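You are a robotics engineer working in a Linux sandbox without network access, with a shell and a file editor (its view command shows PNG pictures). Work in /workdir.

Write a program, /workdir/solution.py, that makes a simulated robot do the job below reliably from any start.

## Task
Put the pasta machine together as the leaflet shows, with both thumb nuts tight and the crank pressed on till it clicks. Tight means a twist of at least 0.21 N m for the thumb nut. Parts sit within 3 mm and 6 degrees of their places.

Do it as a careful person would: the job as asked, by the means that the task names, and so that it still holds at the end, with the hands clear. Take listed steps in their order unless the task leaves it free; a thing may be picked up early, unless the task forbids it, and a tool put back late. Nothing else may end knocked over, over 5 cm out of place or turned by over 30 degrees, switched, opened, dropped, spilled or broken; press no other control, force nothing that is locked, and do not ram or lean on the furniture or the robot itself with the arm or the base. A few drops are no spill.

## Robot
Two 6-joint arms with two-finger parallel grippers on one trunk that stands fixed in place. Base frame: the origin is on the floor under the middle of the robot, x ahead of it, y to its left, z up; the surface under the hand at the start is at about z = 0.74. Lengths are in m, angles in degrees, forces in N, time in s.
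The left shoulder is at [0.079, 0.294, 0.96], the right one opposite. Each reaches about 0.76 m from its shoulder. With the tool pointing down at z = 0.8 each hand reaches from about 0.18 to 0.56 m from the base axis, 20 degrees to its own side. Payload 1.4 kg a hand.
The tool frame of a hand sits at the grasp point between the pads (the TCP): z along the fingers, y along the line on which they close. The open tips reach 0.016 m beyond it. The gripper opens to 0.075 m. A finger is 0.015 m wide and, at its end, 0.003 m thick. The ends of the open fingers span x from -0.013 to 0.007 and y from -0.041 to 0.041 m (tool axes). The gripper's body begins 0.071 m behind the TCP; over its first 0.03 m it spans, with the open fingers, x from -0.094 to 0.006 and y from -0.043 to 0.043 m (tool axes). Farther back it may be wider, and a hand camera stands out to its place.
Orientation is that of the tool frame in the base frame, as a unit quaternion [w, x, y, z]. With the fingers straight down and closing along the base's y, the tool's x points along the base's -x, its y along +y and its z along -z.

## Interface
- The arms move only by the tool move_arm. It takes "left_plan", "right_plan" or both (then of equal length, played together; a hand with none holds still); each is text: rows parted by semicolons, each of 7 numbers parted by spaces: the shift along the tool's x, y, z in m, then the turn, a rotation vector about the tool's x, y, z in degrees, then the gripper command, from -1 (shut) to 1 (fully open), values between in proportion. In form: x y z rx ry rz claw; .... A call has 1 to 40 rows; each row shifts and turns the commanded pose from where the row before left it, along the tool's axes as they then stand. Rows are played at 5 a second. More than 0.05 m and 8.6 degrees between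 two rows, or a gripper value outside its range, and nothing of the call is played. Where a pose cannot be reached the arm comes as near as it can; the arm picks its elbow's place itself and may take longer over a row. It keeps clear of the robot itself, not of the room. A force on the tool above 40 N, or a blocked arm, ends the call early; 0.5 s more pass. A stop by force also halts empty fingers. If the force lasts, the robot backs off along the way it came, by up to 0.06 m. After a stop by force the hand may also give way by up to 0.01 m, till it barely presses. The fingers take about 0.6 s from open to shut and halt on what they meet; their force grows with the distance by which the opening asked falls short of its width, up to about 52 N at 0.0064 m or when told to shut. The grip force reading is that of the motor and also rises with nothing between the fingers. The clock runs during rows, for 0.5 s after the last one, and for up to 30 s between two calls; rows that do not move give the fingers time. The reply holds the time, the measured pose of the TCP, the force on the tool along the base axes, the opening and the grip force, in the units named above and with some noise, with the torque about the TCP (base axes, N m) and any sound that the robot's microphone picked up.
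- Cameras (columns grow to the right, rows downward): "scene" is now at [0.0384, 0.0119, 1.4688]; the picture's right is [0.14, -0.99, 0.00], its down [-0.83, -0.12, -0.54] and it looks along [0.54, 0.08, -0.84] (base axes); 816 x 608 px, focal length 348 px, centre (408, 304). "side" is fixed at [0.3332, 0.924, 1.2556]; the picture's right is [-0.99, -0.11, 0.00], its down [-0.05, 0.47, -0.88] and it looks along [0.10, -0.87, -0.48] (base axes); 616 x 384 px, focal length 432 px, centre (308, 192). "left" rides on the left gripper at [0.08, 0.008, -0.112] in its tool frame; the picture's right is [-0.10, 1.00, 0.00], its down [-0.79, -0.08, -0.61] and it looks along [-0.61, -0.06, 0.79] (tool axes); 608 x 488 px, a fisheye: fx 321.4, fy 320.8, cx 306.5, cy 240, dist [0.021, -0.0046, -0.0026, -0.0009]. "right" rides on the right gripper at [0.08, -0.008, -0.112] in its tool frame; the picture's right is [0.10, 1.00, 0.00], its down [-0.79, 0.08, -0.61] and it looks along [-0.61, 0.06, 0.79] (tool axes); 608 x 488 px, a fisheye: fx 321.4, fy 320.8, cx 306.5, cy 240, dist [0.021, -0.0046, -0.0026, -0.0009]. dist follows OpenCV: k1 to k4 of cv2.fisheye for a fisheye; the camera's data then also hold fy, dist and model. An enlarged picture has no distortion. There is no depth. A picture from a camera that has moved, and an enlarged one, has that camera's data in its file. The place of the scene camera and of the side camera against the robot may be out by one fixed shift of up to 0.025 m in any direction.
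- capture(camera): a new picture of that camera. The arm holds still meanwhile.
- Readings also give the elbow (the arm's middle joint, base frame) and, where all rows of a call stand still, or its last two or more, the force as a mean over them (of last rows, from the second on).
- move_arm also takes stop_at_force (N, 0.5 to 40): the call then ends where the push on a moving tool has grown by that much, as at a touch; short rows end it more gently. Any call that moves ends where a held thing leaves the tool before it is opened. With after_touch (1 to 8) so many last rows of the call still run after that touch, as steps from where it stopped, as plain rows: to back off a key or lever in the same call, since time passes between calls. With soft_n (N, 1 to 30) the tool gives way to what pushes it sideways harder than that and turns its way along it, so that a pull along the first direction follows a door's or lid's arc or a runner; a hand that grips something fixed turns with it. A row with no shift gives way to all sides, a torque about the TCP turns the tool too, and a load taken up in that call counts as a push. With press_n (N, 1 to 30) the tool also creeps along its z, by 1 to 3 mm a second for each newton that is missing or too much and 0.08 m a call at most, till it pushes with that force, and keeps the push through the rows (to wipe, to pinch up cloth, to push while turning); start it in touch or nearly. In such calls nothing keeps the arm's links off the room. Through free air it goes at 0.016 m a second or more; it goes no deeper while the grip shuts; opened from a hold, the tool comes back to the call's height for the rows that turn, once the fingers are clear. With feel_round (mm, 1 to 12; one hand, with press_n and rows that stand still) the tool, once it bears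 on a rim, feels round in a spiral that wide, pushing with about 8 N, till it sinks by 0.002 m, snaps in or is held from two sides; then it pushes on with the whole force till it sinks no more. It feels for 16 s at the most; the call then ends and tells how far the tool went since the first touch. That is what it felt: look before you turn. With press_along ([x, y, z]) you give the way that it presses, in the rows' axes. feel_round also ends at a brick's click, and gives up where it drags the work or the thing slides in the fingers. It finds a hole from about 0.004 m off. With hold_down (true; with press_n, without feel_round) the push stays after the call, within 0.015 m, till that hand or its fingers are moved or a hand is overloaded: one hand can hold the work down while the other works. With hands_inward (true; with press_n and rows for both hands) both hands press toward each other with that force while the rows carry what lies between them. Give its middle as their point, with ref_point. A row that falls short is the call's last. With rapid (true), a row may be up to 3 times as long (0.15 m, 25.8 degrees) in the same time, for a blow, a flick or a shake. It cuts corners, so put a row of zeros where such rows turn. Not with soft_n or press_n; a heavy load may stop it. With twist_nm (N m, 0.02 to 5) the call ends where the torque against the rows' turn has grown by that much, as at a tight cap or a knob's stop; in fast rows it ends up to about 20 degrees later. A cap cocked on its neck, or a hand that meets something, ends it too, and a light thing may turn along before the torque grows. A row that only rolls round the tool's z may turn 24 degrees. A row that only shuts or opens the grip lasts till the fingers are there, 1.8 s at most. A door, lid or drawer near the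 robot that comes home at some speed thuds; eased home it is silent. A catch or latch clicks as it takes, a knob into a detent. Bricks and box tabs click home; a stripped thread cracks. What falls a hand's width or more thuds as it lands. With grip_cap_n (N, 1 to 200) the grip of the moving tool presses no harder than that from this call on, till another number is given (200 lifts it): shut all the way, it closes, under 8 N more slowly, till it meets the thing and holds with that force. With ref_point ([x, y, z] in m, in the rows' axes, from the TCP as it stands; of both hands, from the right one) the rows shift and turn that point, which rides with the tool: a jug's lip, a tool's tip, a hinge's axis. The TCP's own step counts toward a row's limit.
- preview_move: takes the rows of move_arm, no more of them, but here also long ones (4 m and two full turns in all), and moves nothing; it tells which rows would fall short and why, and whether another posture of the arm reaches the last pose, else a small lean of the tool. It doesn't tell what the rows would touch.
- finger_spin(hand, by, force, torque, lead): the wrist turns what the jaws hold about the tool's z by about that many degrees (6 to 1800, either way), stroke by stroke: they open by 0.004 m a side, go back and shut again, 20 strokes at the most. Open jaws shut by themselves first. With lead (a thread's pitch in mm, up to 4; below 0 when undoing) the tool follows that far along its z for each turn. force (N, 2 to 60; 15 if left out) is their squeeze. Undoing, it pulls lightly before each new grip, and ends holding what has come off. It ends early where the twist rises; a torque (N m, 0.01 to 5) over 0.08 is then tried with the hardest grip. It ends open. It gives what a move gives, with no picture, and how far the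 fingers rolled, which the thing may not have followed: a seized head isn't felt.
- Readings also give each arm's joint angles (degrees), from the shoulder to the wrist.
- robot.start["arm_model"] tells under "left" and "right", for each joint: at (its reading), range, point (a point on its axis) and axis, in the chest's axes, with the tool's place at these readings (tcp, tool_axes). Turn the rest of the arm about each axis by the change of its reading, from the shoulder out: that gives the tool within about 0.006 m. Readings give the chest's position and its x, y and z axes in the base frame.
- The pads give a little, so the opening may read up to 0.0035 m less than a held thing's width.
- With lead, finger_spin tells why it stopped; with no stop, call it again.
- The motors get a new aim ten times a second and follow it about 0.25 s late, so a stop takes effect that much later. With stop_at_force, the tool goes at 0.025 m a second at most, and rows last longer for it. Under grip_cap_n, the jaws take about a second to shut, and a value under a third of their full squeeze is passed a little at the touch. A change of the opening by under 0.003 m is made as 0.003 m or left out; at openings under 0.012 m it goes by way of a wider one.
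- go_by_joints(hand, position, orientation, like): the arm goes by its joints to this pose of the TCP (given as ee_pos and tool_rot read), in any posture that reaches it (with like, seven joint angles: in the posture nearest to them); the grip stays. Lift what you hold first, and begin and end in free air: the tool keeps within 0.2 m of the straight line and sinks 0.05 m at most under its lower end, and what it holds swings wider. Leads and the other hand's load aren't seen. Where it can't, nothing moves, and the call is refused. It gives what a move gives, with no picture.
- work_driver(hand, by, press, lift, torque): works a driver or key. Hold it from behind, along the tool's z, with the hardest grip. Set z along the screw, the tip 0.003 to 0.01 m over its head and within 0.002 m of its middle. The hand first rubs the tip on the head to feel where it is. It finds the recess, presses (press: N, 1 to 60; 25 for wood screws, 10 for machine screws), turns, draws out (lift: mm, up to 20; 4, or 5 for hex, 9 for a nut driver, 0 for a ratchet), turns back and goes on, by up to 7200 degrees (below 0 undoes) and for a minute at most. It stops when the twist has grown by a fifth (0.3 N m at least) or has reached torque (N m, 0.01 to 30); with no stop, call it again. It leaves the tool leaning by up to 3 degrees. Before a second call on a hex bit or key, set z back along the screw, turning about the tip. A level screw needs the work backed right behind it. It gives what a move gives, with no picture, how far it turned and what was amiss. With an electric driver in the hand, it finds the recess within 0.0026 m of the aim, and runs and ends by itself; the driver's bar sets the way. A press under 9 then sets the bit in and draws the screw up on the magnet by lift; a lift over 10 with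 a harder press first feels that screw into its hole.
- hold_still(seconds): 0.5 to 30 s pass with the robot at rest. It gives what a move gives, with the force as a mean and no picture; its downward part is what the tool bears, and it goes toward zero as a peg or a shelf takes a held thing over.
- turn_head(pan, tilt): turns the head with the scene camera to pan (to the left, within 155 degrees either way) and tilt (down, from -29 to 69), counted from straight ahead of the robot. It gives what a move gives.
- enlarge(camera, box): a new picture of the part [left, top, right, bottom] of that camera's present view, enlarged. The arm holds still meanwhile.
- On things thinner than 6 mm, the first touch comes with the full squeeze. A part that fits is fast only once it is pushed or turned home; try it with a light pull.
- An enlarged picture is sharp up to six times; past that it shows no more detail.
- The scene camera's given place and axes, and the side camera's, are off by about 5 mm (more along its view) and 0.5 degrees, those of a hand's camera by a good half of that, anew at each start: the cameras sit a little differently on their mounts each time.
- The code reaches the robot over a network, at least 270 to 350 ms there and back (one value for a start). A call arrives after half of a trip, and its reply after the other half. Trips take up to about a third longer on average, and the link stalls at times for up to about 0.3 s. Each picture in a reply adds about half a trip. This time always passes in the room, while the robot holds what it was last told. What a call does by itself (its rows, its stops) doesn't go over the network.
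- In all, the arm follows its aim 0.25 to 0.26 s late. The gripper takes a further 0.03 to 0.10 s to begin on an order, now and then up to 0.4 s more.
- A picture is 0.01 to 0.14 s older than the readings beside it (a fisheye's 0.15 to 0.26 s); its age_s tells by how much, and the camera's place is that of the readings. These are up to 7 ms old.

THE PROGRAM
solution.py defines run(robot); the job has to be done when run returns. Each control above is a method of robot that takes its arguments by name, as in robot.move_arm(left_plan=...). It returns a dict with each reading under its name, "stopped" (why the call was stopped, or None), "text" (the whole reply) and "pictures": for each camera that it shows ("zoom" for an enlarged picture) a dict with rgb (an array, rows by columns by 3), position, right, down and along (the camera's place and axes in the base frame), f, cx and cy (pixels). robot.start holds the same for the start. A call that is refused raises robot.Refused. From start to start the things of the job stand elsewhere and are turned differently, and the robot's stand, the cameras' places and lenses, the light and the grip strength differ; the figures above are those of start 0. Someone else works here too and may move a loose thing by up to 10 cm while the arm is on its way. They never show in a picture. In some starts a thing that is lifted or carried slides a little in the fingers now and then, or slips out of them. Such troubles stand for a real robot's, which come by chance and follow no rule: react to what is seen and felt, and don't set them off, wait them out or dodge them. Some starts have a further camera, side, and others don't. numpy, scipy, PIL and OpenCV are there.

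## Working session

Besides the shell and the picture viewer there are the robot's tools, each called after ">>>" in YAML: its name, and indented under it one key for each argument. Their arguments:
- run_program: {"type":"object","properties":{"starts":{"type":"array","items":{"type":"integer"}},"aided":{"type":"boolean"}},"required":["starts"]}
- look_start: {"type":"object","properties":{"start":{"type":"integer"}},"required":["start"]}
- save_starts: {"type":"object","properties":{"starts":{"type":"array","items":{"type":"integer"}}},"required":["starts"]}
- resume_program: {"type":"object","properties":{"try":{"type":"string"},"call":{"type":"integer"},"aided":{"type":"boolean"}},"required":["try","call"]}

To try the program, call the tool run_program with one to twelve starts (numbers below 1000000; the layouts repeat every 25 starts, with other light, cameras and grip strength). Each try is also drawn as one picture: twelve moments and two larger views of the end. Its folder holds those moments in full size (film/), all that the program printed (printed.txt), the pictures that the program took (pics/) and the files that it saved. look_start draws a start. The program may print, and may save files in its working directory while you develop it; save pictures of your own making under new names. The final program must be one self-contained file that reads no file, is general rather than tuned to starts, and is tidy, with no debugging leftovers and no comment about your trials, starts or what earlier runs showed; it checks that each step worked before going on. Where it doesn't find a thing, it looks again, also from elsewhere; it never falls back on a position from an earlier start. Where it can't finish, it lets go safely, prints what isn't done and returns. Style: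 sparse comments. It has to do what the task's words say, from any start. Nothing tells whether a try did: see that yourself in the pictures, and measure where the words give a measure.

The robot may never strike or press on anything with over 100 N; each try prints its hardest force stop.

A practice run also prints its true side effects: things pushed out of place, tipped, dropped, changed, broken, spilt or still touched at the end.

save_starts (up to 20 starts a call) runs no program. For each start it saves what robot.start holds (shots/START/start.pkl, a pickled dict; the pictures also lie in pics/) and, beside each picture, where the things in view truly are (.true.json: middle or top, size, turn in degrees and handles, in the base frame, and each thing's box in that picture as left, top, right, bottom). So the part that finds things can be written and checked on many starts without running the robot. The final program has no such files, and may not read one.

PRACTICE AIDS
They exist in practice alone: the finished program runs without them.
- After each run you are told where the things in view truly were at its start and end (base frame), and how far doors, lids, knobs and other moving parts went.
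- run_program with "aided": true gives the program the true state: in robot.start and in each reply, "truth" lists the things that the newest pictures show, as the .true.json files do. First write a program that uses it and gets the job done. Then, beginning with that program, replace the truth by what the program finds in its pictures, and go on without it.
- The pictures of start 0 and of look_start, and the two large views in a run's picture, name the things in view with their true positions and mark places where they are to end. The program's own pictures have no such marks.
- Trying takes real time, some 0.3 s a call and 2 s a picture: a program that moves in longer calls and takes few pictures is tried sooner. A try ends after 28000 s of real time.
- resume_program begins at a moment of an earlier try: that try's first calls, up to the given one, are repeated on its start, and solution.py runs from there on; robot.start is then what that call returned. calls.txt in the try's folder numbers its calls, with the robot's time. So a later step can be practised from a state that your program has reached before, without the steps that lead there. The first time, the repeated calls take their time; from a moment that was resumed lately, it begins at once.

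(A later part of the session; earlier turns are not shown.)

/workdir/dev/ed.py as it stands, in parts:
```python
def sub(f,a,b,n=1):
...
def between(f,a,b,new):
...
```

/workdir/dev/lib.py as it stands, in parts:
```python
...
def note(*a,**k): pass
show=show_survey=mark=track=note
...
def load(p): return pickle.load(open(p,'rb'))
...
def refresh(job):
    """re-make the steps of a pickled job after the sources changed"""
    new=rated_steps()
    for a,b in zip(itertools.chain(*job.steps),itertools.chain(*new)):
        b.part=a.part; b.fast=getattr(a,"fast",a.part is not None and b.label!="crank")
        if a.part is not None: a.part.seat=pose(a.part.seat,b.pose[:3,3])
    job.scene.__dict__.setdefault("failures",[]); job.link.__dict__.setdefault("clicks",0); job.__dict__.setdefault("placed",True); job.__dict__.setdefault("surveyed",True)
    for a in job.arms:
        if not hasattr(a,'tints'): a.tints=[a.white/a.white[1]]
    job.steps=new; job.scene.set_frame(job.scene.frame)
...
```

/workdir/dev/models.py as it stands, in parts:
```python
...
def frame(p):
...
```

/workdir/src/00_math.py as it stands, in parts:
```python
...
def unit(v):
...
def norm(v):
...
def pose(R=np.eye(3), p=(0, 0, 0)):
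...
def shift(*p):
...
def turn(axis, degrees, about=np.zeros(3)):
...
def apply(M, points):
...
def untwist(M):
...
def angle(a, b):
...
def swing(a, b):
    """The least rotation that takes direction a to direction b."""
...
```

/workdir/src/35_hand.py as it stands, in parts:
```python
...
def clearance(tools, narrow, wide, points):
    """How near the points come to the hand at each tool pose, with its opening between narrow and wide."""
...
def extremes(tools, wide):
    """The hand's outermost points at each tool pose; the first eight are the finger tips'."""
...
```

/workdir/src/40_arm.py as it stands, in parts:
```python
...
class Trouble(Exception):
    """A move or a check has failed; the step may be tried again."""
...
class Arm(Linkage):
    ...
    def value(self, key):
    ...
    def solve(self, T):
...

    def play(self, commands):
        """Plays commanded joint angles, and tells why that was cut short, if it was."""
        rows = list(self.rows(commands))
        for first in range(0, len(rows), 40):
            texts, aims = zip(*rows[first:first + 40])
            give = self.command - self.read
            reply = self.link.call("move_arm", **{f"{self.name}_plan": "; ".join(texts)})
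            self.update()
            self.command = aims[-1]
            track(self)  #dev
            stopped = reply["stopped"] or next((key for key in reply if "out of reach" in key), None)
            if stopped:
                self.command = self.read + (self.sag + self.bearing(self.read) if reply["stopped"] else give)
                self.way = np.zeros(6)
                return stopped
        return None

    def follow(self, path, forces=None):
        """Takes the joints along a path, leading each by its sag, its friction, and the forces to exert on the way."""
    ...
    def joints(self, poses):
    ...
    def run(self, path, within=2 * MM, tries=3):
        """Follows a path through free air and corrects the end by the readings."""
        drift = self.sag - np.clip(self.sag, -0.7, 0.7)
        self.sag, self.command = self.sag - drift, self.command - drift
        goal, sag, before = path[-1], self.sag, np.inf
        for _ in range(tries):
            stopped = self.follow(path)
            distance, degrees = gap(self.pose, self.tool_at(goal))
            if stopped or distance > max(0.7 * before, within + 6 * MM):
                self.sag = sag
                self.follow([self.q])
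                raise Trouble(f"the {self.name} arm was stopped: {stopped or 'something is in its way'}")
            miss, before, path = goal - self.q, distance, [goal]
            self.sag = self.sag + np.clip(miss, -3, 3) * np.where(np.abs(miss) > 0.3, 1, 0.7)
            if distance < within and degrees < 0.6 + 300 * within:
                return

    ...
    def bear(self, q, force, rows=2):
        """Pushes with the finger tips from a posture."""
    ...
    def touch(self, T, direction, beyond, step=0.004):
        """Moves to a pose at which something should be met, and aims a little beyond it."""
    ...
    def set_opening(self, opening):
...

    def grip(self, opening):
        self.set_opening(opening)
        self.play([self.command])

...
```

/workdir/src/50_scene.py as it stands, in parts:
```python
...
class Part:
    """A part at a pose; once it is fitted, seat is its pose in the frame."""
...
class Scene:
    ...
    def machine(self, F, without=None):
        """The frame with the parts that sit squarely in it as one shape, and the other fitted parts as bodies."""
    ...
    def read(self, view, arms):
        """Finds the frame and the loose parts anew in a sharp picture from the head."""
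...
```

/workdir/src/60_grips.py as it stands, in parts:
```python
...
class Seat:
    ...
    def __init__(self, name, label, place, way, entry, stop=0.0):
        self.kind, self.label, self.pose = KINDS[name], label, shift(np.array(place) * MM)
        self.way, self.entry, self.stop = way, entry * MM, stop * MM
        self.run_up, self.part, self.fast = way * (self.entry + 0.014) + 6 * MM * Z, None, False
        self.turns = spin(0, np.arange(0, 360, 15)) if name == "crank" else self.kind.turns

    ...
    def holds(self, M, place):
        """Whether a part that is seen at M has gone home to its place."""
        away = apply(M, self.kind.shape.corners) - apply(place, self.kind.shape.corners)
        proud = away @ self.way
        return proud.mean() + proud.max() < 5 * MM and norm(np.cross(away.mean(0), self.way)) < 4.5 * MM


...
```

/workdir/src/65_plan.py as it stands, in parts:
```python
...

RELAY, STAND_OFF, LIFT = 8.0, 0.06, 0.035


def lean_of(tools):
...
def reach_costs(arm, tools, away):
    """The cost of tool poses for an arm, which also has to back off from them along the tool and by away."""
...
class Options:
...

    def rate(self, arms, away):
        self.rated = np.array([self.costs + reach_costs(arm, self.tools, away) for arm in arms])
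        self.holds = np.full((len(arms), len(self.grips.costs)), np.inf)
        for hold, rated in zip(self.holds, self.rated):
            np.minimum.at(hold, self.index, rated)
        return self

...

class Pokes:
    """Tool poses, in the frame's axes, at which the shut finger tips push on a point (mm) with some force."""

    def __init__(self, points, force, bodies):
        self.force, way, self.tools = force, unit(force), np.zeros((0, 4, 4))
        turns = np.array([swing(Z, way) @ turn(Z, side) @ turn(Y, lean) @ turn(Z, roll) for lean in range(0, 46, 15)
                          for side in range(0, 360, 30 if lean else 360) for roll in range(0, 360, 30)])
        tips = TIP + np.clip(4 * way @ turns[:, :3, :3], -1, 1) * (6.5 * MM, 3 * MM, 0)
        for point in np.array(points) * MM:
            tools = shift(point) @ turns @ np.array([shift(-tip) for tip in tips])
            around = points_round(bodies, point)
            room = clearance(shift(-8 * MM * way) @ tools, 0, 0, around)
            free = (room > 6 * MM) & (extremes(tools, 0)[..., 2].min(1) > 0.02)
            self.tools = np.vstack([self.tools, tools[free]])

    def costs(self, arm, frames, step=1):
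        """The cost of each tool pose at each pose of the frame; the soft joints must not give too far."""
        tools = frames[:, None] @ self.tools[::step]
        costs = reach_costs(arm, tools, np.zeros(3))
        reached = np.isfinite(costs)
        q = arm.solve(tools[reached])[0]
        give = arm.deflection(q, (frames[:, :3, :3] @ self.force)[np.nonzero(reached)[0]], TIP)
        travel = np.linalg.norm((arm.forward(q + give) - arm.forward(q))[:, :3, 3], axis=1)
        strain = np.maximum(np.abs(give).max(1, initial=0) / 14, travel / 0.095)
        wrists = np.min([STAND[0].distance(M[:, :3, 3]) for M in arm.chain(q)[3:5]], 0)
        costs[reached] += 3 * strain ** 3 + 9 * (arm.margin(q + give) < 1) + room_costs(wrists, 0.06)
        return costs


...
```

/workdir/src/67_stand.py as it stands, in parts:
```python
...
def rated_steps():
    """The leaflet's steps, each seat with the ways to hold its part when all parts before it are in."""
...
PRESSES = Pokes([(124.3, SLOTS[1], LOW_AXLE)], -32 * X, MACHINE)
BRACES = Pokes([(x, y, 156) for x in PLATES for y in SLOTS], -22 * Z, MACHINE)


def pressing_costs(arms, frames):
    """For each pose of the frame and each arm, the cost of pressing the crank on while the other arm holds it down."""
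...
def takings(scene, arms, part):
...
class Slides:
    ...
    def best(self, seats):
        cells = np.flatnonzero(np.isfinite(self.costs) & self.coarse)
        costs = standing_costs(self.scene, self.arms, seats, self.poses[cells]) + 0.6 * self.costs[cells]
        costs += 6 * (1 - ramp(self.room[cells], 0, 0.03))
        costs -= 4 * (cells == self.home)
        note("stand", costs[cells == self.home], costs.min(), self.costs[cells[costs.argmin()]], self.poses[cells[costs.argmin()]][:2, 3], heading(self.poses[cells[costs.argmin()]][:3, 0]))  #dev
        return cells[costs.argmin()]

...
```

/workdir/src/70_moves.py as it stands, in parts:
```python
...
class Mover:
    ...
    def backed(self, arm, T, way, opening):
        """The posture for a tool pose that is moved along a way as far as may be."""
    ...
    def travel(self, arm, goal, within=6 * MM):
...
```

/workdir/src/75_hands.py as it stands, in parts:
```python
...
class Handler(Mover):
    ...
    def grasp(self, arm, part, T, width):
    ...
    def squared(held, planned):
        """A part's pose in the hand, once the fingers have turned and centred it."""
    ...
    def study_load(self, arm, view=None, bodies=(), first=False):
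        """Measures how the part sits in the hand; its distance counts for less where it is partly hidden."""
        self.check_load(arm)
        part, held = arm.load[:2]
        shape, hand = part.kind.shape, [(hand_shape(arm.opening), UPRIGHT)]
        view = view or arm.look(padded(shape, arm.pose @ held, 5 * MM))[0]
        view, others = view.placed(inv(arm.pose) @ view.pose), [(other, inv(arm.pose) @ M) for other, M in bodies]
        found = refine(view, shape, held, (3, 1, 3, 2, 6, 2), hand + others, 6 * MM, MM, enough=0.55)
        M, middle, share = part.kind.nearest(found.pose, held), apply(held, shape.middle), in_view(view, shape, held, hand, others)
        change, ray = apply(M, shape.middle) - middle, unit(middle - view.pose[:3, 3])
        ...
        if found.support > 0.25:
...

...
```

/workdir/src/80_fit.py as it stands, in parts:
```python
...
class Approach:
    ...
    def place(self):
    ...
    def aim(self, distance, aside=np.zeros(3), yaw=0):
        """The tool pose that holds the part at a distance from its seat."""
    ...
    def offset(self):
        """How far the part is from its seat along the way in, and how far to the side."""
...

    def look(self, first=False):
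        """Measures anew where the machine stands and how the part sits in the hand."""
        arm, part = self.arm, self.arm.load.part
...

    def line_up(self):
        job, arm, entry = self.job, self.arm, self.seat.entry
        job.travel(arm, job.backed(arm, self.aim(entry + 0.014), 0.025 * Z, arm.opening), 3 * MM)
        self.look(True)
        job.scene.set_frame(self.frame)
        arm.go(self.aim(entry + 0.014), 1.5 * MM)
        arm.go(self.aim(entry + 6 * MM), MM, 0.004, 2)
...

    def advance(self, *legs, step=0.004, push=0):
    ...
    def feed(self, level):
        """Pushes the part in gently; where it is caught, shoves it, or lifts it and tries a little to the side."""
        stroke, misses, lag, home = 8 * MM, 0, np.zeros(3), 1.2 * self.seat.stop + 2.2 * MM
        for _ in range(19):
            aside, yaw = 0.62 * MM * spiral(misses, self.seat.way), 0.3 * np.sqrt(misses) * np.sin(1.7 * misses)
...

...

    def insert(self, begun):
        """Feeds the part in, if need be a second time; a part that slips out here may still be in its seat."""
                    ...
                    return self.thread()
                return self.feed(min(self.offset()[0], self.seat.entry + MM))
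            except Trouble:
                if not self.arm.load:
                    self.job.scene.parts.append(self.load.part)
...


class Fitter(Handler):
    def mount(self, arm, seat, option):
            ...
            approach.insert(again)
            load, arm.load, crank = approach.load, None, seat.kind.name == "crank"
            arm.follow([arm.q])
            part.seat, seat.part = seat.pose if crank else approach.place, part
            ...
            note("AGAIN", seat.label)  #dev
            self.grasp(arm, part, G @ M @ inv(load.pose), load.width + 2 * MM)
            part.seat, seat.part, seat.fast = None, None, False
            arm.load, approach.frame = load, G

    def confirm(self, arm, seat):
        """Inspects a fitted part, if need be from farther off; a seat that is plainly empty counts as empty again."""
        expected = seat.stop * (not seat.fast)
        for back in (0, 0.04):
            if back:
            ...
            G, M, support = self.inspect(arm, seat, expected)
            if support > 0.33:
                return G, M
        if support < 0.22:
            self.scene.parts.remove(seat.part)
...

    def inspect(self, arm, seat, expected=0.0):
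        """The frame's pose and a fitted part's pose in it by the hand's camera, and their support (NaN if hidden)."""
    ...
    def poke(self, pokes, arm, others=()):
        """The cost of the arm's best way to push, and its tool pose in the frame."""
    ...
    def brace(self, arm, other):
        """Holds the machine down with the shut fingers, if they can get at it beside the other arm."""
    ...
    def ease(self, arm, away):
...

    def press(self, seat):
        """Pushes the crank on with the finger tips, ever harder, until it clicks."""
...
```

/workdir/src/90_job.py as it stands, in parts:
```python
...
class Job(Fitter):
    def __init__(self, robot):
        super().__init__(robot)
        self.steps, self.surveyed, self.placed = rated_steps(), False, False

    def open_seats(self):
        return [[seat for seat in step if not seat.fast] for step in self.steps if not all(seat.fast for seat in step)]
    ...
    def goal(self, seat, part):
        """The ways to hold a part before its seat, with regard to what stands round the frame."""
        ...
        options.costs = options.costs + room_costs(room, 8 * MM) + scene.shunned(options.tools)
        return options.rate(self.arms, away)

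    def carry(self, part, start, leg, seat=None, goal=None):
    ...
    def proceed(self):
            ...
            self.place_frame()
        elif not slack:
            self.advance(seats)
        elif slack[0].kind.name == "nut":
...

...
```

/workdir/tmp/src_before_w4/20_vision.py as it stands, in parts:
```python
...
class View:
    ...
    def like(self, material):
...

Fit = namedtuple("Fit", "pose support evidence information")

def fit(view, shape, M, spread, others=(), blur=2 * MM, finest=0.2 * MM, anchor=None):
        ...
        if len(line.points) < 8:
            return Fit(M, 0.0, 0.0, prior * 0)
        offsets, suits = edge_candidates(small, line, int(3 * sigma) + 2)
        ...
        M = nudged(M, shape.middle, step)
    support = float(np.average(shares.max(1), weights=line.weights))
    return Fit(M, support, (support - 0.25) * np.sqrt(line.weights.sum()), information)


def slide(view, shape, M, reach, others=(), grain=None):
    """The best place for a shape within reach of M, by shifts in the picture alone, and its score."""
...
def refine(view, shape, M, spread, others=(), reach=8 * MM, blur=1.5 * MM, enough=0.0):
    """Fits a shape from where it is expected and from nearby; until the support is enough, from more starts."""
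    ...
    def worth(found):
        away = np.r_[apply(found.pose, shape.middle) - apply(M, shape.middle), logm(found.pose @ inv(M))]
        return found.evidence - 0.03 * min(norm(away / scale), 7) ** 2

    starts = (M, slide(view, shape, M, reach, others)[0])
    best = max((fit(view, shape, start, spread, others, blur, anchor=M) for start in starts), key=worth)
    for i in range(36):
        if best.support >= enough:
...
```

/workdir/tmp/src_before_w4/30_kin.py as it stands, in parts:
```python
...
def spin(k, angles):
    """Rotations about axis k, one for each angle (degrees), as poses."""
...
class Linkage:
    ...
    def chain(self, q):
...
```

```bash
cd /workdir; sed -n 30,220p src/50_scene.py
```

```text
    return np.all(points[..., :2] @ inward.T > (ring * inward).sum(1), axis=-1)


def levelled(M):
    return pose(turn(Z, heading(M[:3, 0])), (*M[:2, 3], TABLE_Z))


def stitch(link, points, zoom=4):
    """One sharp picture from the head of all that lies between some points, made of enlarged tiles."""
    picture = link.picture("scene")
    size, pixels = np.array(picture["rgb"].shape[1::-1]), View(picture).pixels(points)
    low, high = np.maximum(pixels.min(0), 0).astype(int), np.minimum(pixels.max(0), size).astype(int)
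    image = cv2.resize(picture["rgb"][low[1]:high[1], low[0]:high[0]], None, fx=zoom, fy=zoom)
    whole = {"rgb": image, "f": zoom * picture["f"], "cx": zoom * (picture["cx"] - low[0]),
             "cy": zoom * (picture["cy"] - low[1]), **{k: picture[k] for k in ("position", "right", "down", "along")}}
    base, cuts = image.copy(), [np.linspace(a, b, int(np.ceil((b - a) * 3.6 / n)) + 1) for a, b, n in zip(low, high, size)]
    for (left, right), (top, bottom) in itertools.product(*(zip(c, c[1:]) for c in cuts)):
        tile = link.picture("scene", np.clip([left - 1, top - 1, right + 1, bottom + 1], 0, np.tile(size, 2)))
        k = whole["f"] / tile["f"]
        A = np.c_[k * np.eye(2), [whole[c] - 0.5 - k * (tile[c] - 0.5) for c in ("cx", "cy")]]
        under = cv2.warpAffine(base, A, tile["rgb"].shape[1::-1], flags=cv2.WARP_INVERSE_MAP, borderMode=cv2.BORDER_REPLICATE)
        gain = np.median(((under[::4, ::4] + 1.0) / (tile["rgb"][::4, ::4] + 1.0)).reshape(-1, 3), 0)
        cv2.warpAffine(np.uint8(np.clip(tile["rgb"] * gain, 0, 255)), A, image.shape[1::-1], image,
                       cv2.INTER_LINEAR, cv2.BORDER_TRANSPARENT)
    return whole


class Scene:
    def __init__(self):
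        self.frame, self.eye, self.white, self.bench, self.region = [None] * 5
        self.mats, self.fixtures, self.parts, self.phantoms, self.failures = [], [STAND], [], [], []
        self.cloth, self.bare, self.cradles = np.zeros((0, 3)), None, []

    def floor(self, xy, inset=0.0):
        xy = np.asarray(xy)[..., :2]
        on = [np.all(np.abs((xy - M[:2, 3]) @ M[:2, :2]) < SHAPES["mat"].hi[:2] - inset, axis=-1) for M in self.mats]
        return np.where(np.any(on, axis=0), MAT_Z, TABLE_Z)

    def settled(self, kind, M, eye):
        """A pose moved along the line of sight until the part rests on what lies under it."""
        skin, ray = apply(M, kind.shape.skin()), apply(M, kind.shape.middle) - eye
        height = (skin[:, 2] - self.floor(skin, 4 * MM)).min()
        height -= kind.lift * (height > kind.lift / 2)
        return shift(ray * 0.75 * height / -ray[2]) @ M if -7 * MM < height < 4 * MM else M

    def set_frame(self, F):
        self.frame = levelled(F)
        for part in self.fitted():
            part.pose = self.frame @ part.seat

    def fitted(self):
        return [part for part in self.parts if part.seat is not None]

    def machine(self, F, without=None):
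        """The frame with the parts that sit squarely in it as one shape, and the other fitted parts as bodies."""
        parts = [part for part in self.fitted() if part is not without]
        square = [part for part in parts if part.kind.name not in ("gear", "nut", "crank")]
        solids = [Moved(solid, part.seat[:3, 3]) for part in square for solid in part.kind.shape.solids]
        return Shape(FRAME.solids + solids), [(part.kind.shape, F @ part.seat) for part in parts if part not in square]

    def loose(self, kind=None):
        return [part for part in self.parts if part.seat is None and kind in (None, part.kind)]

    def bodies(self, *without):
        frame = [] if self.frame is None else [(FRAME, self.frame)]
        return [*frame, *self.fixtures, *(part.body for part in self.parts if part not in without)]

    def points(self, centre, *without, near=0.075, far=0.32):
        """Points on everything round a place: dense near it, sparse farther off."""
        return gather(self.bodies(*without), centre, near, far, self.cloth)

    def shunned(self, tools):
        """The cost of tool poses for being like ones that have failed."""
        costs = np.zeros(len(tools))
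        for T in self.failures:
            apart = np.linalg.norm((tools - T)[:, :3] * [1, 1, 1, 25], axis=(1, 2))
            costs += 4 * (1 - ramp(apart, 0.2, 0.9))
        return costs

    def find_bench(self, picture):
        """Finds the frame, the leaflet and the mats in a picture from the head."""
        view = View(picture)
        centre = view.on_plane(view.centre, MAT_Z)[0, :2]
        view.white = self.white = mat_colour(view, centre, [STAND])
        frames = search(view, KINDS["frame"], 1, circle(centre, 0.6), lambda xy: TABLE_Z, [STAND], 2)
        if not frames or frames[0][0] < 0.25:
            return False
        self.frame, self.fixtures = levelled(frames[0][1]), [STAND]
        leaflets = search(view, KINDS["leaflet"], 1, circle(2 * centre, 0.7), lambda xy: TABLE_Z, self.bodies(), 2)
        self.fixtures += [(SHAPES["leaflet"], M) for merit, M in leaflets[:1] if merit > 0.4]
        mats = find_mats(view, self.frame[:2, 3], self.bodies())
        self.mats = sorted((M for _, M in mats), key=lambda M: heading(M[:3, 3]))
        self.bench = turn(Z, heading(self.mats[1][:3, 3] - self.mats[0][:3, 3]) - 90)
        self.region = self.outline((0.06, 0.15), 0.15)
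        return min(score for score, _ in mats) > 0.55

    def outline(self, before, beyond):
        """The rectangle round both mats, widened on its near and right sides and on the other two."""
        corners = np.vstack([apply(inv(self.bench) @ M, SHAPES["mat"].corners) for M in self.mats])[:, :2]
        (x0, y0), (x1, y1) = corners.min(0) - before, corners.max(0) + beyond
        return np.array([(x0, y0), (x1, y0), (x1, y1), (x0, y1)]) @ self.bench[:2, :2].T

    def level(self, view):
        """Sets the head camera right by the frame, which stands flat on the table."""
        found = refine(view, FRAME, self.frame, (15, 15, 15, 1, 1, 2), self.fixtures, 0.02, 4 * MM).pose
        self.frame = levelled(found)
        self.eye = self.frame @ inv(found) @ view.pose
        right = view.placed(self.eye)

        def carried(shape, M, blur):
            M = pose(M, right.on_plane(view.pixels(M[:3, 3]), TABLE_Z)[0])
            return fit(right, shape, M, (4, 4, 0.3, 0.2, 0.2, 1), [STAND, (FRAME, self.frame)], blur).pose

        self.mats = [levelled(carried(SHAPES["mat"], M, 3 * MM)) for M in self.mats]
        self.fixtures[1:] = [(shape, carried(shape, M, 5 * MM)) for shape, M in self.fixtures[1:]]

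    def read(self, view, arms):
        """Finds the frame and the loose parts anew in a sharp picture from the head."""
        if self.eye is None:
            self.level(view)
        view, before, self.parts = view.placed(self.eye), self.loose(), self.fitted()
        self.sight_frame(view)
        for name, count in PARTS.items():
            count -= sum(part.kind.name == name for part in self.parts)
            self.collect(view, KINDS[name], count, self.region, arms, [p.pose for p in before if p.kind.name == name])
        self.map_table(view, arms)
        self.cradles = self.cradles or [(part.kind, part.pose) for part in self.parts if part.kind.lift]
        show_survey(self, view)  #dev

    def sight_frame(self, view):
        machine, others = self.machine(self.frame)
        found = refine(view, machine, self.frame, (20, 20, 0.5, 0.2, 0.2, 8), self.fixtures + others, 0.03, 4 * MM)
        if found.support < 0.35:
            frames = search(view, KINDS["frame"], 1, self.region, lambda xy: TABLE_Z, self.fixtures, 1)
            found = found._replace(pose=frames[0][1]) if frames and frames[0][0] > 0.2 else found
        self.set_frame(found.pose)

    def collect(self, view, kind, count, region, others, hints=(), least=0.17):
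        if count <= 0:
            return []
        found = search(view, kind, count, region, self.floor, [*self.bodies(), *others], hints=hints)
        parts = sorted((Part(kind, M, merit) for merit, M in found if merit > least), key=self.doubt)
        parts = [part for part in parts if part.merit > 0.45 or not any(
            kind is other and norm(part.middle - place) < 0.012 for other, place in self.phantoms)][:count]
        self.parts += parts
        return parts

    def doubt(self, part):
        """Ranks finds by their merit, and by how near to the mats they lie."""
        away = min(SHAPES["mat"].distance(apply(inv(M), [part.middle]))[0] for M in self.mats)
        return part.merit * (0.25 * ramp(away, 0.03, 0.15) - 1)

    def map_table(self, view, arms):
        """Notes where the cloth lies, and where the table is bare and level."""
        grain, small = 2 * MM, view.halved(2)
        points, colours, seen = plan_view(small, self.region.mean(0), 0.7, grain, self.bodies() + arms)
        inside = [within(ring, points) for ring in (self.outline((0, 0.35), 0.3), self.outline((-0.005, 0.04), 0.04))]
        logs = np.log(colours / view.white + 0.1)
        blue = (seen & inside[0] & (logs[..., 2] - logs[..., 0] > 0.4))[::4, ::4]
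        self.cloth = np.vstack([points[::4, ::4][blue] + height * Z for height in (0.005, 0.025)])
        busy = np.abs(cv2.GaussianBlur(logs, (0, 0), 0.8) - cv2.GaussianBlur(logs, (0, 0), 4)).max(2) > 0.13
        step = cv2.morphologyEx(np.float32(self.floor(points)), cv2.MORPH_GRADIENT, np.ones((3, 3))) > MM
        self.bare = (seen & inside[1] & ~busy & ~step, points[0, 0, :2], grain)

    def bare_room(self, without, avoid):
        """A function that tells how far points lie inside the bare stretches of the table."""
        bare, origin, grain = self.bare

        def cells(xy):
            return tuple(np.clip((xy[..., :2] - origin) / grain + 0.5, 0, len(bare) - 1).astype(int).T[::-1])

        bare = np.uint8(bare)
        bare[cells(gather([body for body in self.bodies(without) if body is not STAND], self.frame[:3, 3], 0, 1))] = 0
        margin = apply(self.frame, Box((-150, 150), (-115, 115), (0, 1), RED).skin(3 * MM))
        bare[cells(margin)] = 0
        for place in avoid:
            cv2.circle(bare, [int(v) for v in cells(place)[::-1]], int(0.12 / grain), 0, -1)
        room = cv2.distanceTransform(bare, cv2.DIST_L2, 5) * grain
        return lambda xy: room[cells(xy)].T


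def gather(bodies, centre, near, far, extra=np.zeros((0, 3))):
    found = [extra[np.linalg.norm(extra - centre, axis=1) < far]]
    for shape, M in bodies:
        distance = shape.bound.distance(apply(inv(M), [centre]))[0]
        for spacing, low, high in ((3 * MM, 0, near), (10 * MM, near, far)):
            if distance < high:
                points = apply(M, shape.skin(spacing * (1 + (shape.size > 0.4))))
                distances = np.linalg.norm(points - centre, axis=1)
                found.append(points[(distances >= low) & (distances < high) & (points[:, 2] > TABLE_Z + MM)])
    return np.vstack(found)
```

```bash
cd /workdir/dev; cat ed.py; cat > /tmp/e.py <<'E'
from ed import *
f='20_vision'
sub(f,'"pose support evidence information"','"pose support length"')
sub(f,'return Fit(M, 0.0, 0.0, prior * 0)','return Fit(M, 0.0, 0.0)')
sub(f,'''    support = float(np.average(shares.max(1), weights=line.weights))
    return Fit(M, support, (support - 0.25) * np.sqrt(line.weights.sum()), information)''','''    return Fit(M, float(np.average(shares.max(1), weights=line.weights)), line.weights.sum())''')
sub(f,'''        return found.evidence - 0.03 * min(norm(away / scale), 7) ** 2

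    starts = (M, slide(view, shape, M, reach, others)[0])
    best = max((fit(view, shape, start, spread, others, blur, anchor=M) for start in starts), key=worth)
''','''        return (found.support - 0.2) * found.length / np.sqrt(usual) - 0.03 * min(norm(away / scale), 7) ** 2

    fits = [fit(view, shape, start, spread, others, blur, anchor=M) for start in (M, slide(view, shape, M, reach, others)[0])]
    usual = max(8, *(found.length for found in fits))
    best = max(fits, key=worth)
''')
f='75_hands'
sub(f,'''        found = refine(view, shape, held, (3, 1, 3, 2, 6, 2), hand + others, 6 * MM, MM, enough=0.55)
''','''        found = fit(view, shape, held, np.repeat([0.4, 0.7], 3), hand + others, 0.4 * MM)
        if first or found.support < 0.6:
            moved = refine(view, shape, held, (3, 1, 3, 2, 6, 2), hand + others, 6 * MM, MM, enough=0.55)
            found = moved if first or moved.support * moved.length > 1.3 * found.support * found.length + 3 else found
''')
f='40_arm'
sub(f,'''    def play(self, commands):''','''    def play(self, commands, **settings):''')
sub(f,'''"; ".join(texts)})''','''"; ".join(texts)}, **settings)''')
sub(f,'''    def grip(self, opening):
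        self.set_opening(opening)
        self.play([self.command])''','''    def grip(self, opening, newtons=200):
        self.set_opening(opening)
        self.play([self.command], grip_cap_n=newtons)''')
sub(f,'''            if stopped or distance > max(0.7 * before, within + 6 * MM):''','''            if stopped or (min(distance, before) > within + 6 * MM and distance > 0.7 * before):''')
sub(f,'''            self.sag = self.sag + np.clip(miss, -3, 3) * np.where(np.abs(miss) > 0.3, 1, 0.7)''','''            self.sag = self.sag + miss * np.where(np.abs(miss) > 0.3, 0.9, 0.7) / max(np.abs(miss).max() / 4, 1)''')
sub('50_scene','costs += 4 * (1 - ramp','costs += 6 * (1 - ramp')
f='60_grips'
sub(f,'''        self.run_up, self.part, self.fast = way * (self.entry + 0.014) + 6 * MM * Z, None, False
''','''        self.run_up = way * (self.entry + 0.014) + 6 * MM * Z - 0.025 * X * (name == "guard")
        self.part, self.fast = None, False
''')
sub(f,'''        proud = away @ self.way
        return proud.mean() + proud.max() < 5 * MM and norm(np.cross(away.mean(0), self.way)) < 4.5 * MM''','''        proud, tilt = away @ self.way, angle(M[:3, :3] @ self.way, place[:3, :3] @ self.way)
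        return proud.mean() + proud.max() < 5 * MM and norm(np.cross(away.mean(0), self.way)) < 4.5 * MM and tilt < 4''')
f='65_plan'
sub(f,'''    def rate(self, arms, away):
        self.rated = np.array([self.costs + reach_costs(arm, self.tools, away) for arm in arms])''','''    def rate(self, arms, away, extra=0):
        self.rated = np.array([self.costs + reach_costs(arm, self.tools, away) for arm in arms]) + extra''')
sub(f,'''class Pokes:
    """Tool poses, in the frame's axes, at which the shut finger tips push on a point (mm) with some force."""

    def __init__(self, points, force, bodies):
        self.force, way, self.tools = force, unit(force), np.zeros((0, 4, 4))
        turns = np.array([swing(Z, way) @ turn(Z, side) @ turn(Y, lean) @ turn(Z, roll) for lean in range(0, 46, 15)
                          for side in range(0, 360, 30 if lean else 360) for roll in range(0, 360, 30)])
''','''def lowered(arm, tools, cranks, tilt, share, points):
    """Tool poses once the crank has gone a share of its way to hanging, with its handle slipping in the fingers so that
    the hand turns by that share of tilt only; and which of them are free."""
    rolls, handle = np.degrees(np.arctan2(cranks[..., 2, 1], cranks[..., 2, 2])), shift(0, 0, -THROW * MM)
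    grips = handle @ spin(0, (rolls - np.sign(rolls) * tilt) * share) @ inv(handle) @ np.linalg.inv(cranks) @ tools
    tools, skin = cranks @ spin(0, -rolls * share) @ grips, SHAPES["crank"].skin(2 * MM)
    free = (arm.solve(tools)[1] > 2) & (extremes(tools, 0.04)[..., 2].min(1) > MAT_Z + 2 * MM)
    free[free] = clearance(grips[free], 0.021, 0.04, skin[skin[:, 0] < 26 * MM]) > MM
    free[free] = clearance(tools[free], 0.021, 0.04, points) > 5 * MM
    return tools, free


class Pokes:
    """Tool poses, in the frame's axes, at which the finger tips push on a point (mm), or on either side of it."""

    def __init__(self, points, force, bodies, opening=0):
        self.force, self.opening, way, self.tools = force, opening, unit(force), np.zeros((0, 4, 4))
        leans, rolls = (range(15, 91, 15), (0, 180)) if opening else (range(0, 46, 15), range(0, 360, 30))
        turns = np.array([swing(Z, way) @ turn(Z, side) @ turn(Y, lean) @ turn(Z, roll) for lean in leans
                          for side in range(0, 360, 30 if lean else 360) for roll in rolls])
        turns = turns[lean_of(turns) < (63 if opening else 180)]
''')
sub(f,'room = clearance(shift(-8 * MM * way) @ tools, 0, 0, around)\n            free = (room > 6 * MM) & (extremes(tools, 0)','room = clearance(shift(-8 * MM * way) @ tools, opening, opening, around)\n            free = (room > 5 * MM) & (extremes(tools, opening)')
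sub(f,'RELAY, STAND_OFF, LIFT = 8.0, 0.06, 0.035','RELAY, STAND_OFF, LIFT = 8.0, 0.06, 0.035\nTILTS = (15, 0, 30, -15, 45, -30)')
f='67_stand'
sub(f,'''BRACES = Pokes([(x, y, 156) for x in PLATES for y in SLOTS], -22 * Z, MACHINE)
''','''BRACES = Pokes([(x, y, 156) for x in PLATES for y in SLOTS], -22 * Z, MACHINE)
NUDGES = {seat.label: Pokes([seat.pose[:3, 3] / MM - 7 * X], 6 * X, MACHINE[:-3], 19 * MM)
          for step in leaflet_steps() for seat in step if seat.kind.name == "gear"}
''')
f='80_fit'
sub(f,'''    def look(self, first=False):
        """Measures anew''','''    def shortfall(self):
        """How far from its seat the part stays because the fingers, as they hold it, come to rest on the machine."""
        scene, levels = self.job.scene, np.arange(0, self.seat.entry + 0.014, MM)
        tools = scene.frame @ inv(self.frame) @ np.array([self.aim(level) for level in levels])
        points = scene.points(apply(scene.frame, self.like[:3, 3]), self.load.part)
        return (levels + MM)[clearance(tools, self.load.width, self.load.width, points) < 0].max(initial=0)

    def look(self, first=False):
        """Measures anew''')
sub(f,'''        job, arm, entry = self.job, self.arm, self.seat.entry
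''','''        job, arm, entry = self.job, self.arm, self.seat.entry
        note("shortfall", self.shortfall() / MM)  #dev
        if self.shortfall() > 0.6 * entry:
            raise Trouble(f"the {self.seat.label} sits badly in the hand")
''')
sub(f,'''np.zeros(3), 1.2 * self.seat.stop + 2.2 * MM
''','''np.zeros(3), 1.2 * self.seat.stop + 2.2 * MM + 0.8 * self.shortfall()
''')
sub(f,'''    def insert(self, begun):''','''    def lower(self):
        """Leads the crank's handle down in a light grip; left to swing, the crank would creep off its shaft."""
        arm, scene, inward = self.arm, self.job.scene, -self.frame[:3, 0]
        tool, points = shift(2 * MM * inward) @ arm.pose, scene.points(arm.pose[:3, 3], self.load.part)
        ways = [lowered(arm, tool, tool @ self.load.pose, tilt, np.linspace(0, 1, 17)[1:], points) for tilt in TILTS]
        tools = max((tools[:np.cumprod(free).sum()] for tools, free in ways), key=len)
        note("lower", [np.cumprod(free).sum() for _, free in ways])  #dev
        if len(tools):
            arm.grip(0, 7)
            stopped = arm.follow(arm.joints(tools), [[(3 * inward, np.zeros(3))]] * len(tools))
            note("lowered", stopped, untwist(inv(tools[-1]) @ arm.pose)[:3] / MM, np.degrees(untwist(inv(tools[-1]) @ arm.pose)[3:]), arm.opening / MM, arm.value("finger_force"))  #dev
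            show("lowered", arm.look()[0], [])  #dev

    def insert(self, begun):''')
sub(f,'''                return self.feed(min(self.offset()[0], self.seat.entry + MM))
''','''                self.feed(min(self.offset()[0], self.seat.entry + MM))
                return self.lower() if self.seat.kind.name == "crank" else None
''')
sub(f,'''            load, arm.load, crank = approach.load, None, seat.kind.name == "crank"
''','''            load, arm.load, crank, short = approach.load, None, seat.kind.name == "crank", approach.shortfall()
''')
sub(f,'''            self.grasp(arm, part, G @ M @ inv(load.pose), load.width + 2 * MM)
            part.seat, seat.part, seat.fast = None, None, False
            arm.load, approach.frame = load, G
''','''            tool = G @ shift(short * seat.way) @ M @ inv(load.pose)
            try:
                self.grasp(arm, part, tool, load.width + 2 * MM)
            except Trouble:
                self.confirm(arm, seat)
                return
            part.seat, seat.part, seat.fast = None, None, False
            arm.load = load._replace(pose=self.squared(inv(arm.pose) @ G @ M, load.pose))
            approach.load, approach.frame = arm.load, G
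''')
sub(f,'''        expected = seat.stop * (not seat.fast)
        for back in (0, 0.04):''','''        expected = 0.6 * seat.stop * (not seat.fast)
        absent, present = (0.22, 0.33) if seat.kind.round or seat.stop else (0.36, 0.45)
        for back in (0, 0.04):''')
sub(f,'if support > 0.33:\n                return G, M\n        if support < 0.22:','if support > present:\n                return G, M\n        if support < absent:')
between(f,'    def press(self, seat):',None,'') if 0 else None
s=open('/workdir/src/80_fit.py').read(); i=s.index('    def press(self, seat):')
s=s[:i]+'''    def poise(self, pokes, seat):
        """Sets the finger tips of the best placed hand on a fitted part; gives the arm, its pose, and the way back."""
        scene, ways = self.scene, [self.poke(pokes, arm) for arm in self.arms]
        side = int(np.argmin([cost for cost, _ in ways]))
        arm, tool, back = self.arms[side], ways[side][1], -unit(pokes.force)
        if tool is None:
            raise Trouble(f"no hand can push the {seat.label} home")
        scene.failures.append(scene.frame @ tool)
        before = shift((seat.stop + 0.012) * back) @ tool
        arm.set_opening(pokes.opening or FULL_GAP)
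        self.travel(arm, self.backed(arm, scene.frame @ before, scene.frame[:3, :3] @ back * 0.028, pokes.opening), 3 * MM)
        G = self.confirm(arm, seat)[0] if seat.stop else self.inspect(arm, seat)[0]
        arm.grip(pokes.opening)
        arm.go(G @ before, 1.5 * MM, 0.012)
        arm.touch(G @ tool, -G[:3, :3] @ back, 2 * MM)
        return arm, G @ tool, G[:3, :3] @ back

    def nudge(self, seat):
        """Pushes a gear back against its plate, in case it has crept along its shaft."""
        pokes = NUDGES[seat.label]
        arm, T, out = self.poise(pokes, seat)
        before = arm.pose  #dev
        arm.bear(arm.q, -norm(pokes.force) * out)
        note("nudged", seat.label, arm.name, lean_of(T), *(((P - T)[:3, 3] @ self.scene.frame[:3, :3]) / MM for P in (before, arm.pose)))  #dev
        self.ease(arm, out)

    def press(self, seat):
        """Pushes the crank on with the finger tips, ever harder, until it clicks."""
        clicks, braced = self.link.clicks, False
        arm, T, out = self.poise(PRESSES, seat)
        other = self.arms[arm is self.arms[0]]
        try:
            braced = self.brace(other, arm)
            for force in range(6, 44, 3):
                away = (arm.pose - T)[:3, 3]
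                if self.link.clicks > clicks or norm(np.cross(away, out)) > 9 * MM or away @ out < -0.018:
                    break
                stopped = arm.bear(arm.joints(shift(away @ out * out) @ T), -force * out)
                note("press", force, stopped, (arm.pose - T)[:3, 3] @ self.scene.frame[:3, :3] / MM, self.link.clicks, arm.value("ft_force") @ self.scene.frame[:3, :3], (arm.command - arm.read))  #dev
                if stopped:
                    break
        finally:
            seat.fast = self.link.clicks > clicks
            self.ease(arm, out)
            if braced:
                self.ease(other, Z)
        arm.grip(FULL_GAP)  #dev
        self.inspect(arm, seat)  #dev
        if not seat.fast:
            raise Trouble("the crank has not clicked")
'''
open('/workdir/src/80_fit.py','w').write(s)
f='90_job'
sub(f,'''rated_steps(), False, False
''','''rated_steps(), False, False
        self.gears = [seat for seat in itertools.chain(*self.steps) if seat.kind.name == "gear"]
''')
sub(f,'''        return options.rate(self.arms, away)
''','''        if seat.kind.name != "crank":
            return options.rate(self.arms, away)
        points = scene.points(apply(scene.frame, seat.pose[:3, 3]), part)
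        free = [[lowered(arm, options.tools, options.parts, tilt, 1, points)[1] for tilt in TILTS] for arm in self.arms]
        return options.rate(self.arms, away, 5 * ~np.any(free, 1))
''')
sub(f,'''        elif not slack:
            self.advance(seats)''','''        elif self.gears and any(seat.kind.name == "guard" for seat in seats):
            self.nudge(self.gears.pop())
        elif not slack:
            self.advance(seats)''')
E
python3 /tmp/e.py; sed -i 's/job.__dict__.setdefault("surveyed",True)/job.__dict__.setdefault("surveyed",True); job.gears=[s for s in itertools.chain(*new) if s.label in [g.label for g in getattr(job,"gears",[t for t in itertools.chain(*new) if t.kind.name=="gear"])]]/' lib.py
cat > /tmp/a.py <<'E'
import time; t=time.time()
from lib import *
print('import',time.time()-t,{k:len(v.tools) for k,v in NUDGES.items()},len(PRESSES.tools),len(BRACES.tools))
np.set_printoptions(precision=1,suppress=True,linewidth=170)
for r,n in ((39,437),(39,480),(36,418),(42,344)):
    job,k=load(f'/workdir/runs/039_start{r}/ck/{n}.pkl'); print(r,n,k['approach'].shortfall())
for r,n in ((35,983),(36,1051),(37,974),(39,1136),(40,981),(42,1019),(45,1061),(47,864)):
    job,k=load(f'/workdir/runs/039_start{r}/ck/{n}.pkl'); ap=k['approach']; arm=ap.arm; T=ap.aim(0); pts=job.scene.points(T[:3,3],ap.load.part)
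    t=time.time(); g=job.goal(ap.seat,ap.load.part); t=time.time()-t
    st=takings(job.scene,job.arms,Part(ap.load.part.kind,ap.load.origin,1)) if 0 else None
    print(r,arm.name,[int(np.cumprod(lowered(arm,T,T@ap.load.pose,tilt,np.linspace(0,1,17)[1:],pts)[1]).sum()) for tilt in TILTS],'good grips',(g.holds<4).sum(1),np.isfinite(g.holds).sum(1),round(t,1),'nudges',[[round(float(job.poke(p,a)[0]),1) for a in job.arms] for p in NUDGES.values()])
E
PYTHONPATH=$PYTHONPATH:. python3 -W ignore /tmp/a.py
```

```text
def sub(f,a,b,n=1):
    f='/workdir/src/'+f if not f.startswith('/') else f
    s=open(f).read(); assert a in s,(f,a); open(f,'w').write(s.replace(a,b,n))
def between(f,a,b,new):
    f='/workdir/src/'+f if not f.startswith('/') else f
    s=open(f).read(); i=s.index(a); j=s.index(b,i+1) if b else len(s); open(f,'w').write(s[:i]+new+s[j:])Traceback (most recent call last):
  File "/tmp/e.py", line 1, in <module>
    from ed import *
ModuleNotFoundError: No module named 'ed'
Traceback (most recent call last):
  File "/tmp/a.py", line 3, in <module>
    print('import',time.time()-t,{k:len(v.tools) for k,v in NUDGES.items()},len(PRESSES.tools),len(BRACES.tools))
                                                            ^^^^^^
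NameError: name 'NUDGES' is not defined. Did you mean: 'BULGES'?
```

```bash
cd /workdir/dev; cp -r ../src /workdir/tmp/src_039; sed -i "s#f='/workdir/src/'+f if not f.startswith('/') else f#f=f if f.startswith('/') else '/workdir/src/'+f+'.py'*(not f.endswith('.py'))#" ed.py; export PYTHONPATH=$PYTHONPATH:.; python3 /tmp/e.py && python3 -W ignore /tmp/a.py
```

```text
import 2.5989909172058105 {'lower front gear': 12, 'lower back gear': 14, 'upper front gear': 14, 'upper back gear': 16} 120 1562
39 437 0.005
39 480 0.006
36 418 0.004
42 344 0.0
35 right [9, 4, 15, 3, 11, 3] good grips [ 0 12] [ 0 42] 0.1 nudges [[0.0, 0.2], [0.0, 0.2], [0.0, 0.2], [0.0, 0.4]]
36 right [12, 10, 12, 8, 9, 7] good grips [ 0 12] [ 0 42] 0.1 nudges [[0.0, inf], [0.0, inf], [0.0, 0.1], [0.0, inf]]
37 left [3, 3, 11, 3, 8, 2] good grips [12  0] [39  0] 0.1 nudges [[0.2, 0.1], [0.2, 0.1], [0.2, 0.1], [0.2, 0.1]]
39 right [13, 12, 11, 8, 10, 6] good grips [ 0 12] [ 0 39] 0.1 nudges [[0.0, 0.8], [0.0, 2.3], [0.0, 0.2], [0.0, 0.4]]
40 right [9, 7, 8, 5, 7, 4] good grips [ 0 12] [ 0 42] 0.1 nudges [[0.0, 0.1], [0.1, 0.1], [0.0, 0.2], [0.1, 0.1]]
42 right [5, 5, 4, 7, 3, 8] good grips [12  0] [42  3] 0.1 nudges [[0.1, 0.7], [0.5, 1.9], [0.1, 0.7], [0.2, 1.9]]
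45 right [6, 4, 12, 2, 11, 2] good grips [0 6] [12 27] 0.1 nudges [[0.0, inf], [0.0, inf], [0.0, inf], [0.0, inf]]
47 right [8, 7, 7, 11, 4, 11] good grips [ 0 12] [15 36] 0.1 nudges [[0.2, inf], [0.0, inf], [0.3, 3.3], [0.0, inf]]
```

```bash
cd /workdir/dev; cat fakesim.py | head -70; (python3 fakesim.py "[0,1,2,5,8,9]" "job.assemble(); job.retire()" | uniq -c) > /tmp/f1.txt 2>&1 & (python3 fakesim.py "[10,11,12,14,15,17]" "job.assemble(); job.retire()" | uniq -c) > /tmp/f2.txt 2>&1; wait; cat /tmp/f1.txt /tmp/f2.txt | cut -c1-200; grep -h "lower (" ../tmp/fake{0,1,2,5,8,9,10,11,12,14,15,17}.txt
```

```text
"""kinematic stand-in for the robot with stubbed vision: catches logic errors offline. usage: fakesim.py layout main"""
import lib, traceback
from lib import *
cv2.setNumThreads(1); Linkage.STIFFNESS=Linkage.STIFFNESS*1e6; Arm.STICK=Arm.PLAY=0
class Sim:
    class Refused(Exception): pass
    def __init__(s,n):
        s.start=load(f'/workdir/shots/{n}/start.pkl'); s.truth=load(f'/workdir/data/scene{n}.pkl'); s.r={k:v for k,v in s.start.items() if k!='pictures'}
        s.L={h:Linkage(s.start,h) for h in('left','right')}; s.q={h:s.L[h].from_listed(s.start[h+'_joint angles']) for h in s.L}; s.held={}; s.gap={h:.075 for h in s.L}; s.n=0; s.t=0
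        s.frame=Part(KINDS['frame'],s.truth.frame); s.things=[s.frame]+s.truth.parts; s.cmd={h:s.L[h].forward(s.q[h]) for h in s.L}; s.worst=[]
    def out(s,**k):
        s.n+=1
        for h,L in s.L.items():
            T=L.forward(s.q[h]); a=np.zeros(7); a[L.LISTED]=s.q[h]*L.signs+L.zeros
            s.r.update({h+'_ee_pos':T[:3,3],h+'_tool_rot':np.roll(Rotation.from_matrix(T[:3,:3]).as_quat(),1),h+'_joint angles':a,h+'_finger_gap':s.gap[h]})
        return {**s.r,'stopped':None,'text':'','time':s.t,**k}
    def move_arm(s,**k):
        extra={}
        for h,L in s.L.items():
            rows=[np.array(r.split(),float) for r in k.get(h+'_plan','').split(';') if r.strip()]; assert len(rows)<=40; s.t+=.2*len(rows)+.4
            for r in rows:
                assert norm(r[:3])<=.05*(1+2*k.get('rapid',0)) and norm(r[3:6])<=8.6*(1+2*k.get('rapid',0)), r
                s.cmd[h]=s.cmd[h]@twist(np.r_[r[:3],np.radians(r[3:6])]); q,m=L.inverse(s.cmd[h])
                if m<-.5: extra['out of reach']=1; print('REACH',s.n,q); s.cmd[h]=L.forward(s.q[h]); break
                if 'stop_at_force' in k or 'press_n' in k or s.contact(h,q): continue
                s.q[h]=q; T=s.cmd[h]; want=(r[6]+1)/2*.075
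                if h in s.held:
                    p,rel=s.held[h]; old=p.pose; p.pose=old if hasattr(p,"fixed") else T@rel
                    if p is s.frame:
                        p.pose=levelled(p.pose)
                        for o in s.things[1:]:
                            if FRAME.bound.distance(apply(inv(old),[o.middle]))[0]<0: o.pose=p.pose@inv(old)@o.pose
                    if want>s.gap[h]+.001:
                        del s.held[h]; s.gap[h]=want; P=apply(p.pose,p.kind.shape.skin()); dz=(P[:,2]-s.truth.floor(P,.004)).min()
                        if p is not s.frame and dz<.002: p.pose=shift(0,0,-dz+p.kind.lift*(dz>0))@p.pose
                        if p.kind.name=='crank' and dz>.01: p.pose=pose(s.frame.pose,p.pose[:3,3])
                    continue
                for p in s.things[::-1] if want<s.gap[h] else ():
                    if p is not s.frame and not p.kind.round and p.kind.shape.bound.distance(apply(inv(p.pose),[apply(T,[0,0,.01])]))[0]<.004:
                        ax=[a for a in (*p.pose[:3,:3].T,*-p.pose[:3,:3].T)]; a=max(ax,key=lambda a:a@T[:3,1]); c=apply(T,[0,0,.01]); p.pose=shift(c)@swing(a,T[:3,1])@shift(-c)@p.pose
                    P=apply(inv(T)@p.pose,p.kind.shape.skin(2*MM)); P=P[(np.abs(P[:,0])<.007)&(P[:,2]<.016)&(P[:,2]>-.02)&(np.abs(P[:,1])<s.gap[h]/2)]
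                    if len(P) and np.ptp(P[:,1])>want: s.gap[h]=np.ptp(P[:,1])-.001; s.held[h]=(p,shift(0,-(P[:,1].max()+P[:,1].min())/2,0)@inv(T)@p.pose); break
                else: s.gap[h]=want
        return s.out(**extra)
    def contact(s,h,q): return False
    def hold_still(s,seconds): s.t+=seconds; return s.out()
    def finger_spin(s,hand,**k): s.held.pop(hand,0); s.gap[hand]+=.008; return s.out(stopped='twist',text='the twist rose')
    def capture(s,camera): return s.out(pictures={camera:s.start['pictures'][camera]})
    def enlarge(s,camera,box): return s.out(pictures={'zoom':s.start['pictures'][camera]})
def install(sim,job):
    def nearest(view,shape,M):
        W=np.eye(4)
        for a in job.arms:
            if gap(view.pose,inv(a.pose)@a.camera_at(a.q))[0]<1e-4: W=inv(a.pose)
        c=[(norm(apply(W,p.middle)-apply(M,shape.middle)),i) for i,p in enumerate(sim.things) if p.kind.shape is shape or (p is sim.frame and shape.solids[0] is FRAME.solids[0])]; d,i=min(c); p=sim.things[i]
        return Fit(p.kind.nearest(W@p.pose,M),.8,9,np.eye(6)*1e8) if d<.02 else Fit(M,.1,0,np.eye(6))
    lib.refine=lib.fit=lambda view,shape,M,*a,**k: nearest(view,shape,M)
    lib.agreement=lambda *a: .9
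    def search(view,kind,count,region,floor,known,tilt=8,hints=()):
        return [(.8,p.pose) for p in sim.things if p.kind is kind and within(region,p.middle) and not overlaps(kind.shape,p.pose,known)]
    lib.search=search; lib.stitch=lambda link,c: link.picture('scene')
    def bench(sc,p):
        for k in('frame','eye','white','bench','region','mats','fixtures'): setattr(sc,k,getattr(sim.truth,k))
        return True
    Scene.find_bench=bench
    def table(sc,view,arms):
        sc.cloth=sim.truth.cloth; g=2*MM; ax=np.arange(-.7,.7,g); c=sc.region.mean(0); P=np.stack(np.meshgrid(c[0]+ax,c[1]+ax,[MAT_Z]),-1)[:,:,0]
        step=cv2.morphologyEx(np.float32(sc.floor(P)),cv2.MORPH_GRADIENT,np.ones((3,3)))>MM; bare=np.uint8(within(sc.outline((-.005,.04),.04),P)&~step)
        for q in [*sc.cloth,*(apply(M,[x,0,0]) for k,M in sc.cradles for x in(-.075,0,.075) if k.lift)]: cv2.circle(bare,[int(v) for v in (q[:2]-P[0,0,:2])/g],6,0,-1)
        sc.bare=(bare>0,P[0,0,:2],g)
     13 Setback: Fit.__new__() takes 4 positional arguments but 5 were given.
      1 1 calls 18 simtime 9 cpu 1 fitted 0
     13 Setback: Fit.__new__() takes 4 positional arguments but 5 were given.
      1 0 calls 16 simtime 7 cpu 1 fitted 0
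     13 Setback: Fit.__new__() takes 4 positional arguments but 5 were given.
      1 5 calls 18 simtime 9 cpu 1 fitted 0
     13 Setback: Fit.__new__() takes 4 positional arguments but 5 were given.
      1 2 calls 18 simtime 11 cpu 1 fitted 0
     13 Setback: Fit.__new__() takes 4 positional arguments but 5 were given.
      1 8 calls 16 simtime 7 cpu 1 fitted 0
     13 Setback: Fit.__new__() takes 4 positional arguments but 5 were given.
      1 9 calls 18 simtime 9 cpu 0 fitted 0
     13 Setback: Fit.__new__() takes 4 positional arguments but 5 were given.
      1 11 calls 16 simtime 8 cpu 1 fitted 0
     13 Setback: Fit.__new__() takes 4 positional arguments but 5 were given.
      1 10 calls 16 simtime 8 cpu 1 fitted 0
     13 Setback: Fit.__new__() takes 4 positional arguments but 5 were given.
      1 12 calls 18 simtime 10 cpu 1 fitted 0
     13 Setback: Fit.__new__() takes 4 positional arguments but 5 were given.
      1 14 calls 16 simtime 8 cpu 1 fitted 0
     13 Setback: Fit.__new__() takes 4 positional arguments but 5 were given.
      1 15 calls 18 simtime 11 cpu 1 fitted 0
     13 Setback: Fit.__new__() takes 4 positional arguments but 5 were given.
      1 17 calls 16 simtime 7 cpu 0 fitted 0
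```

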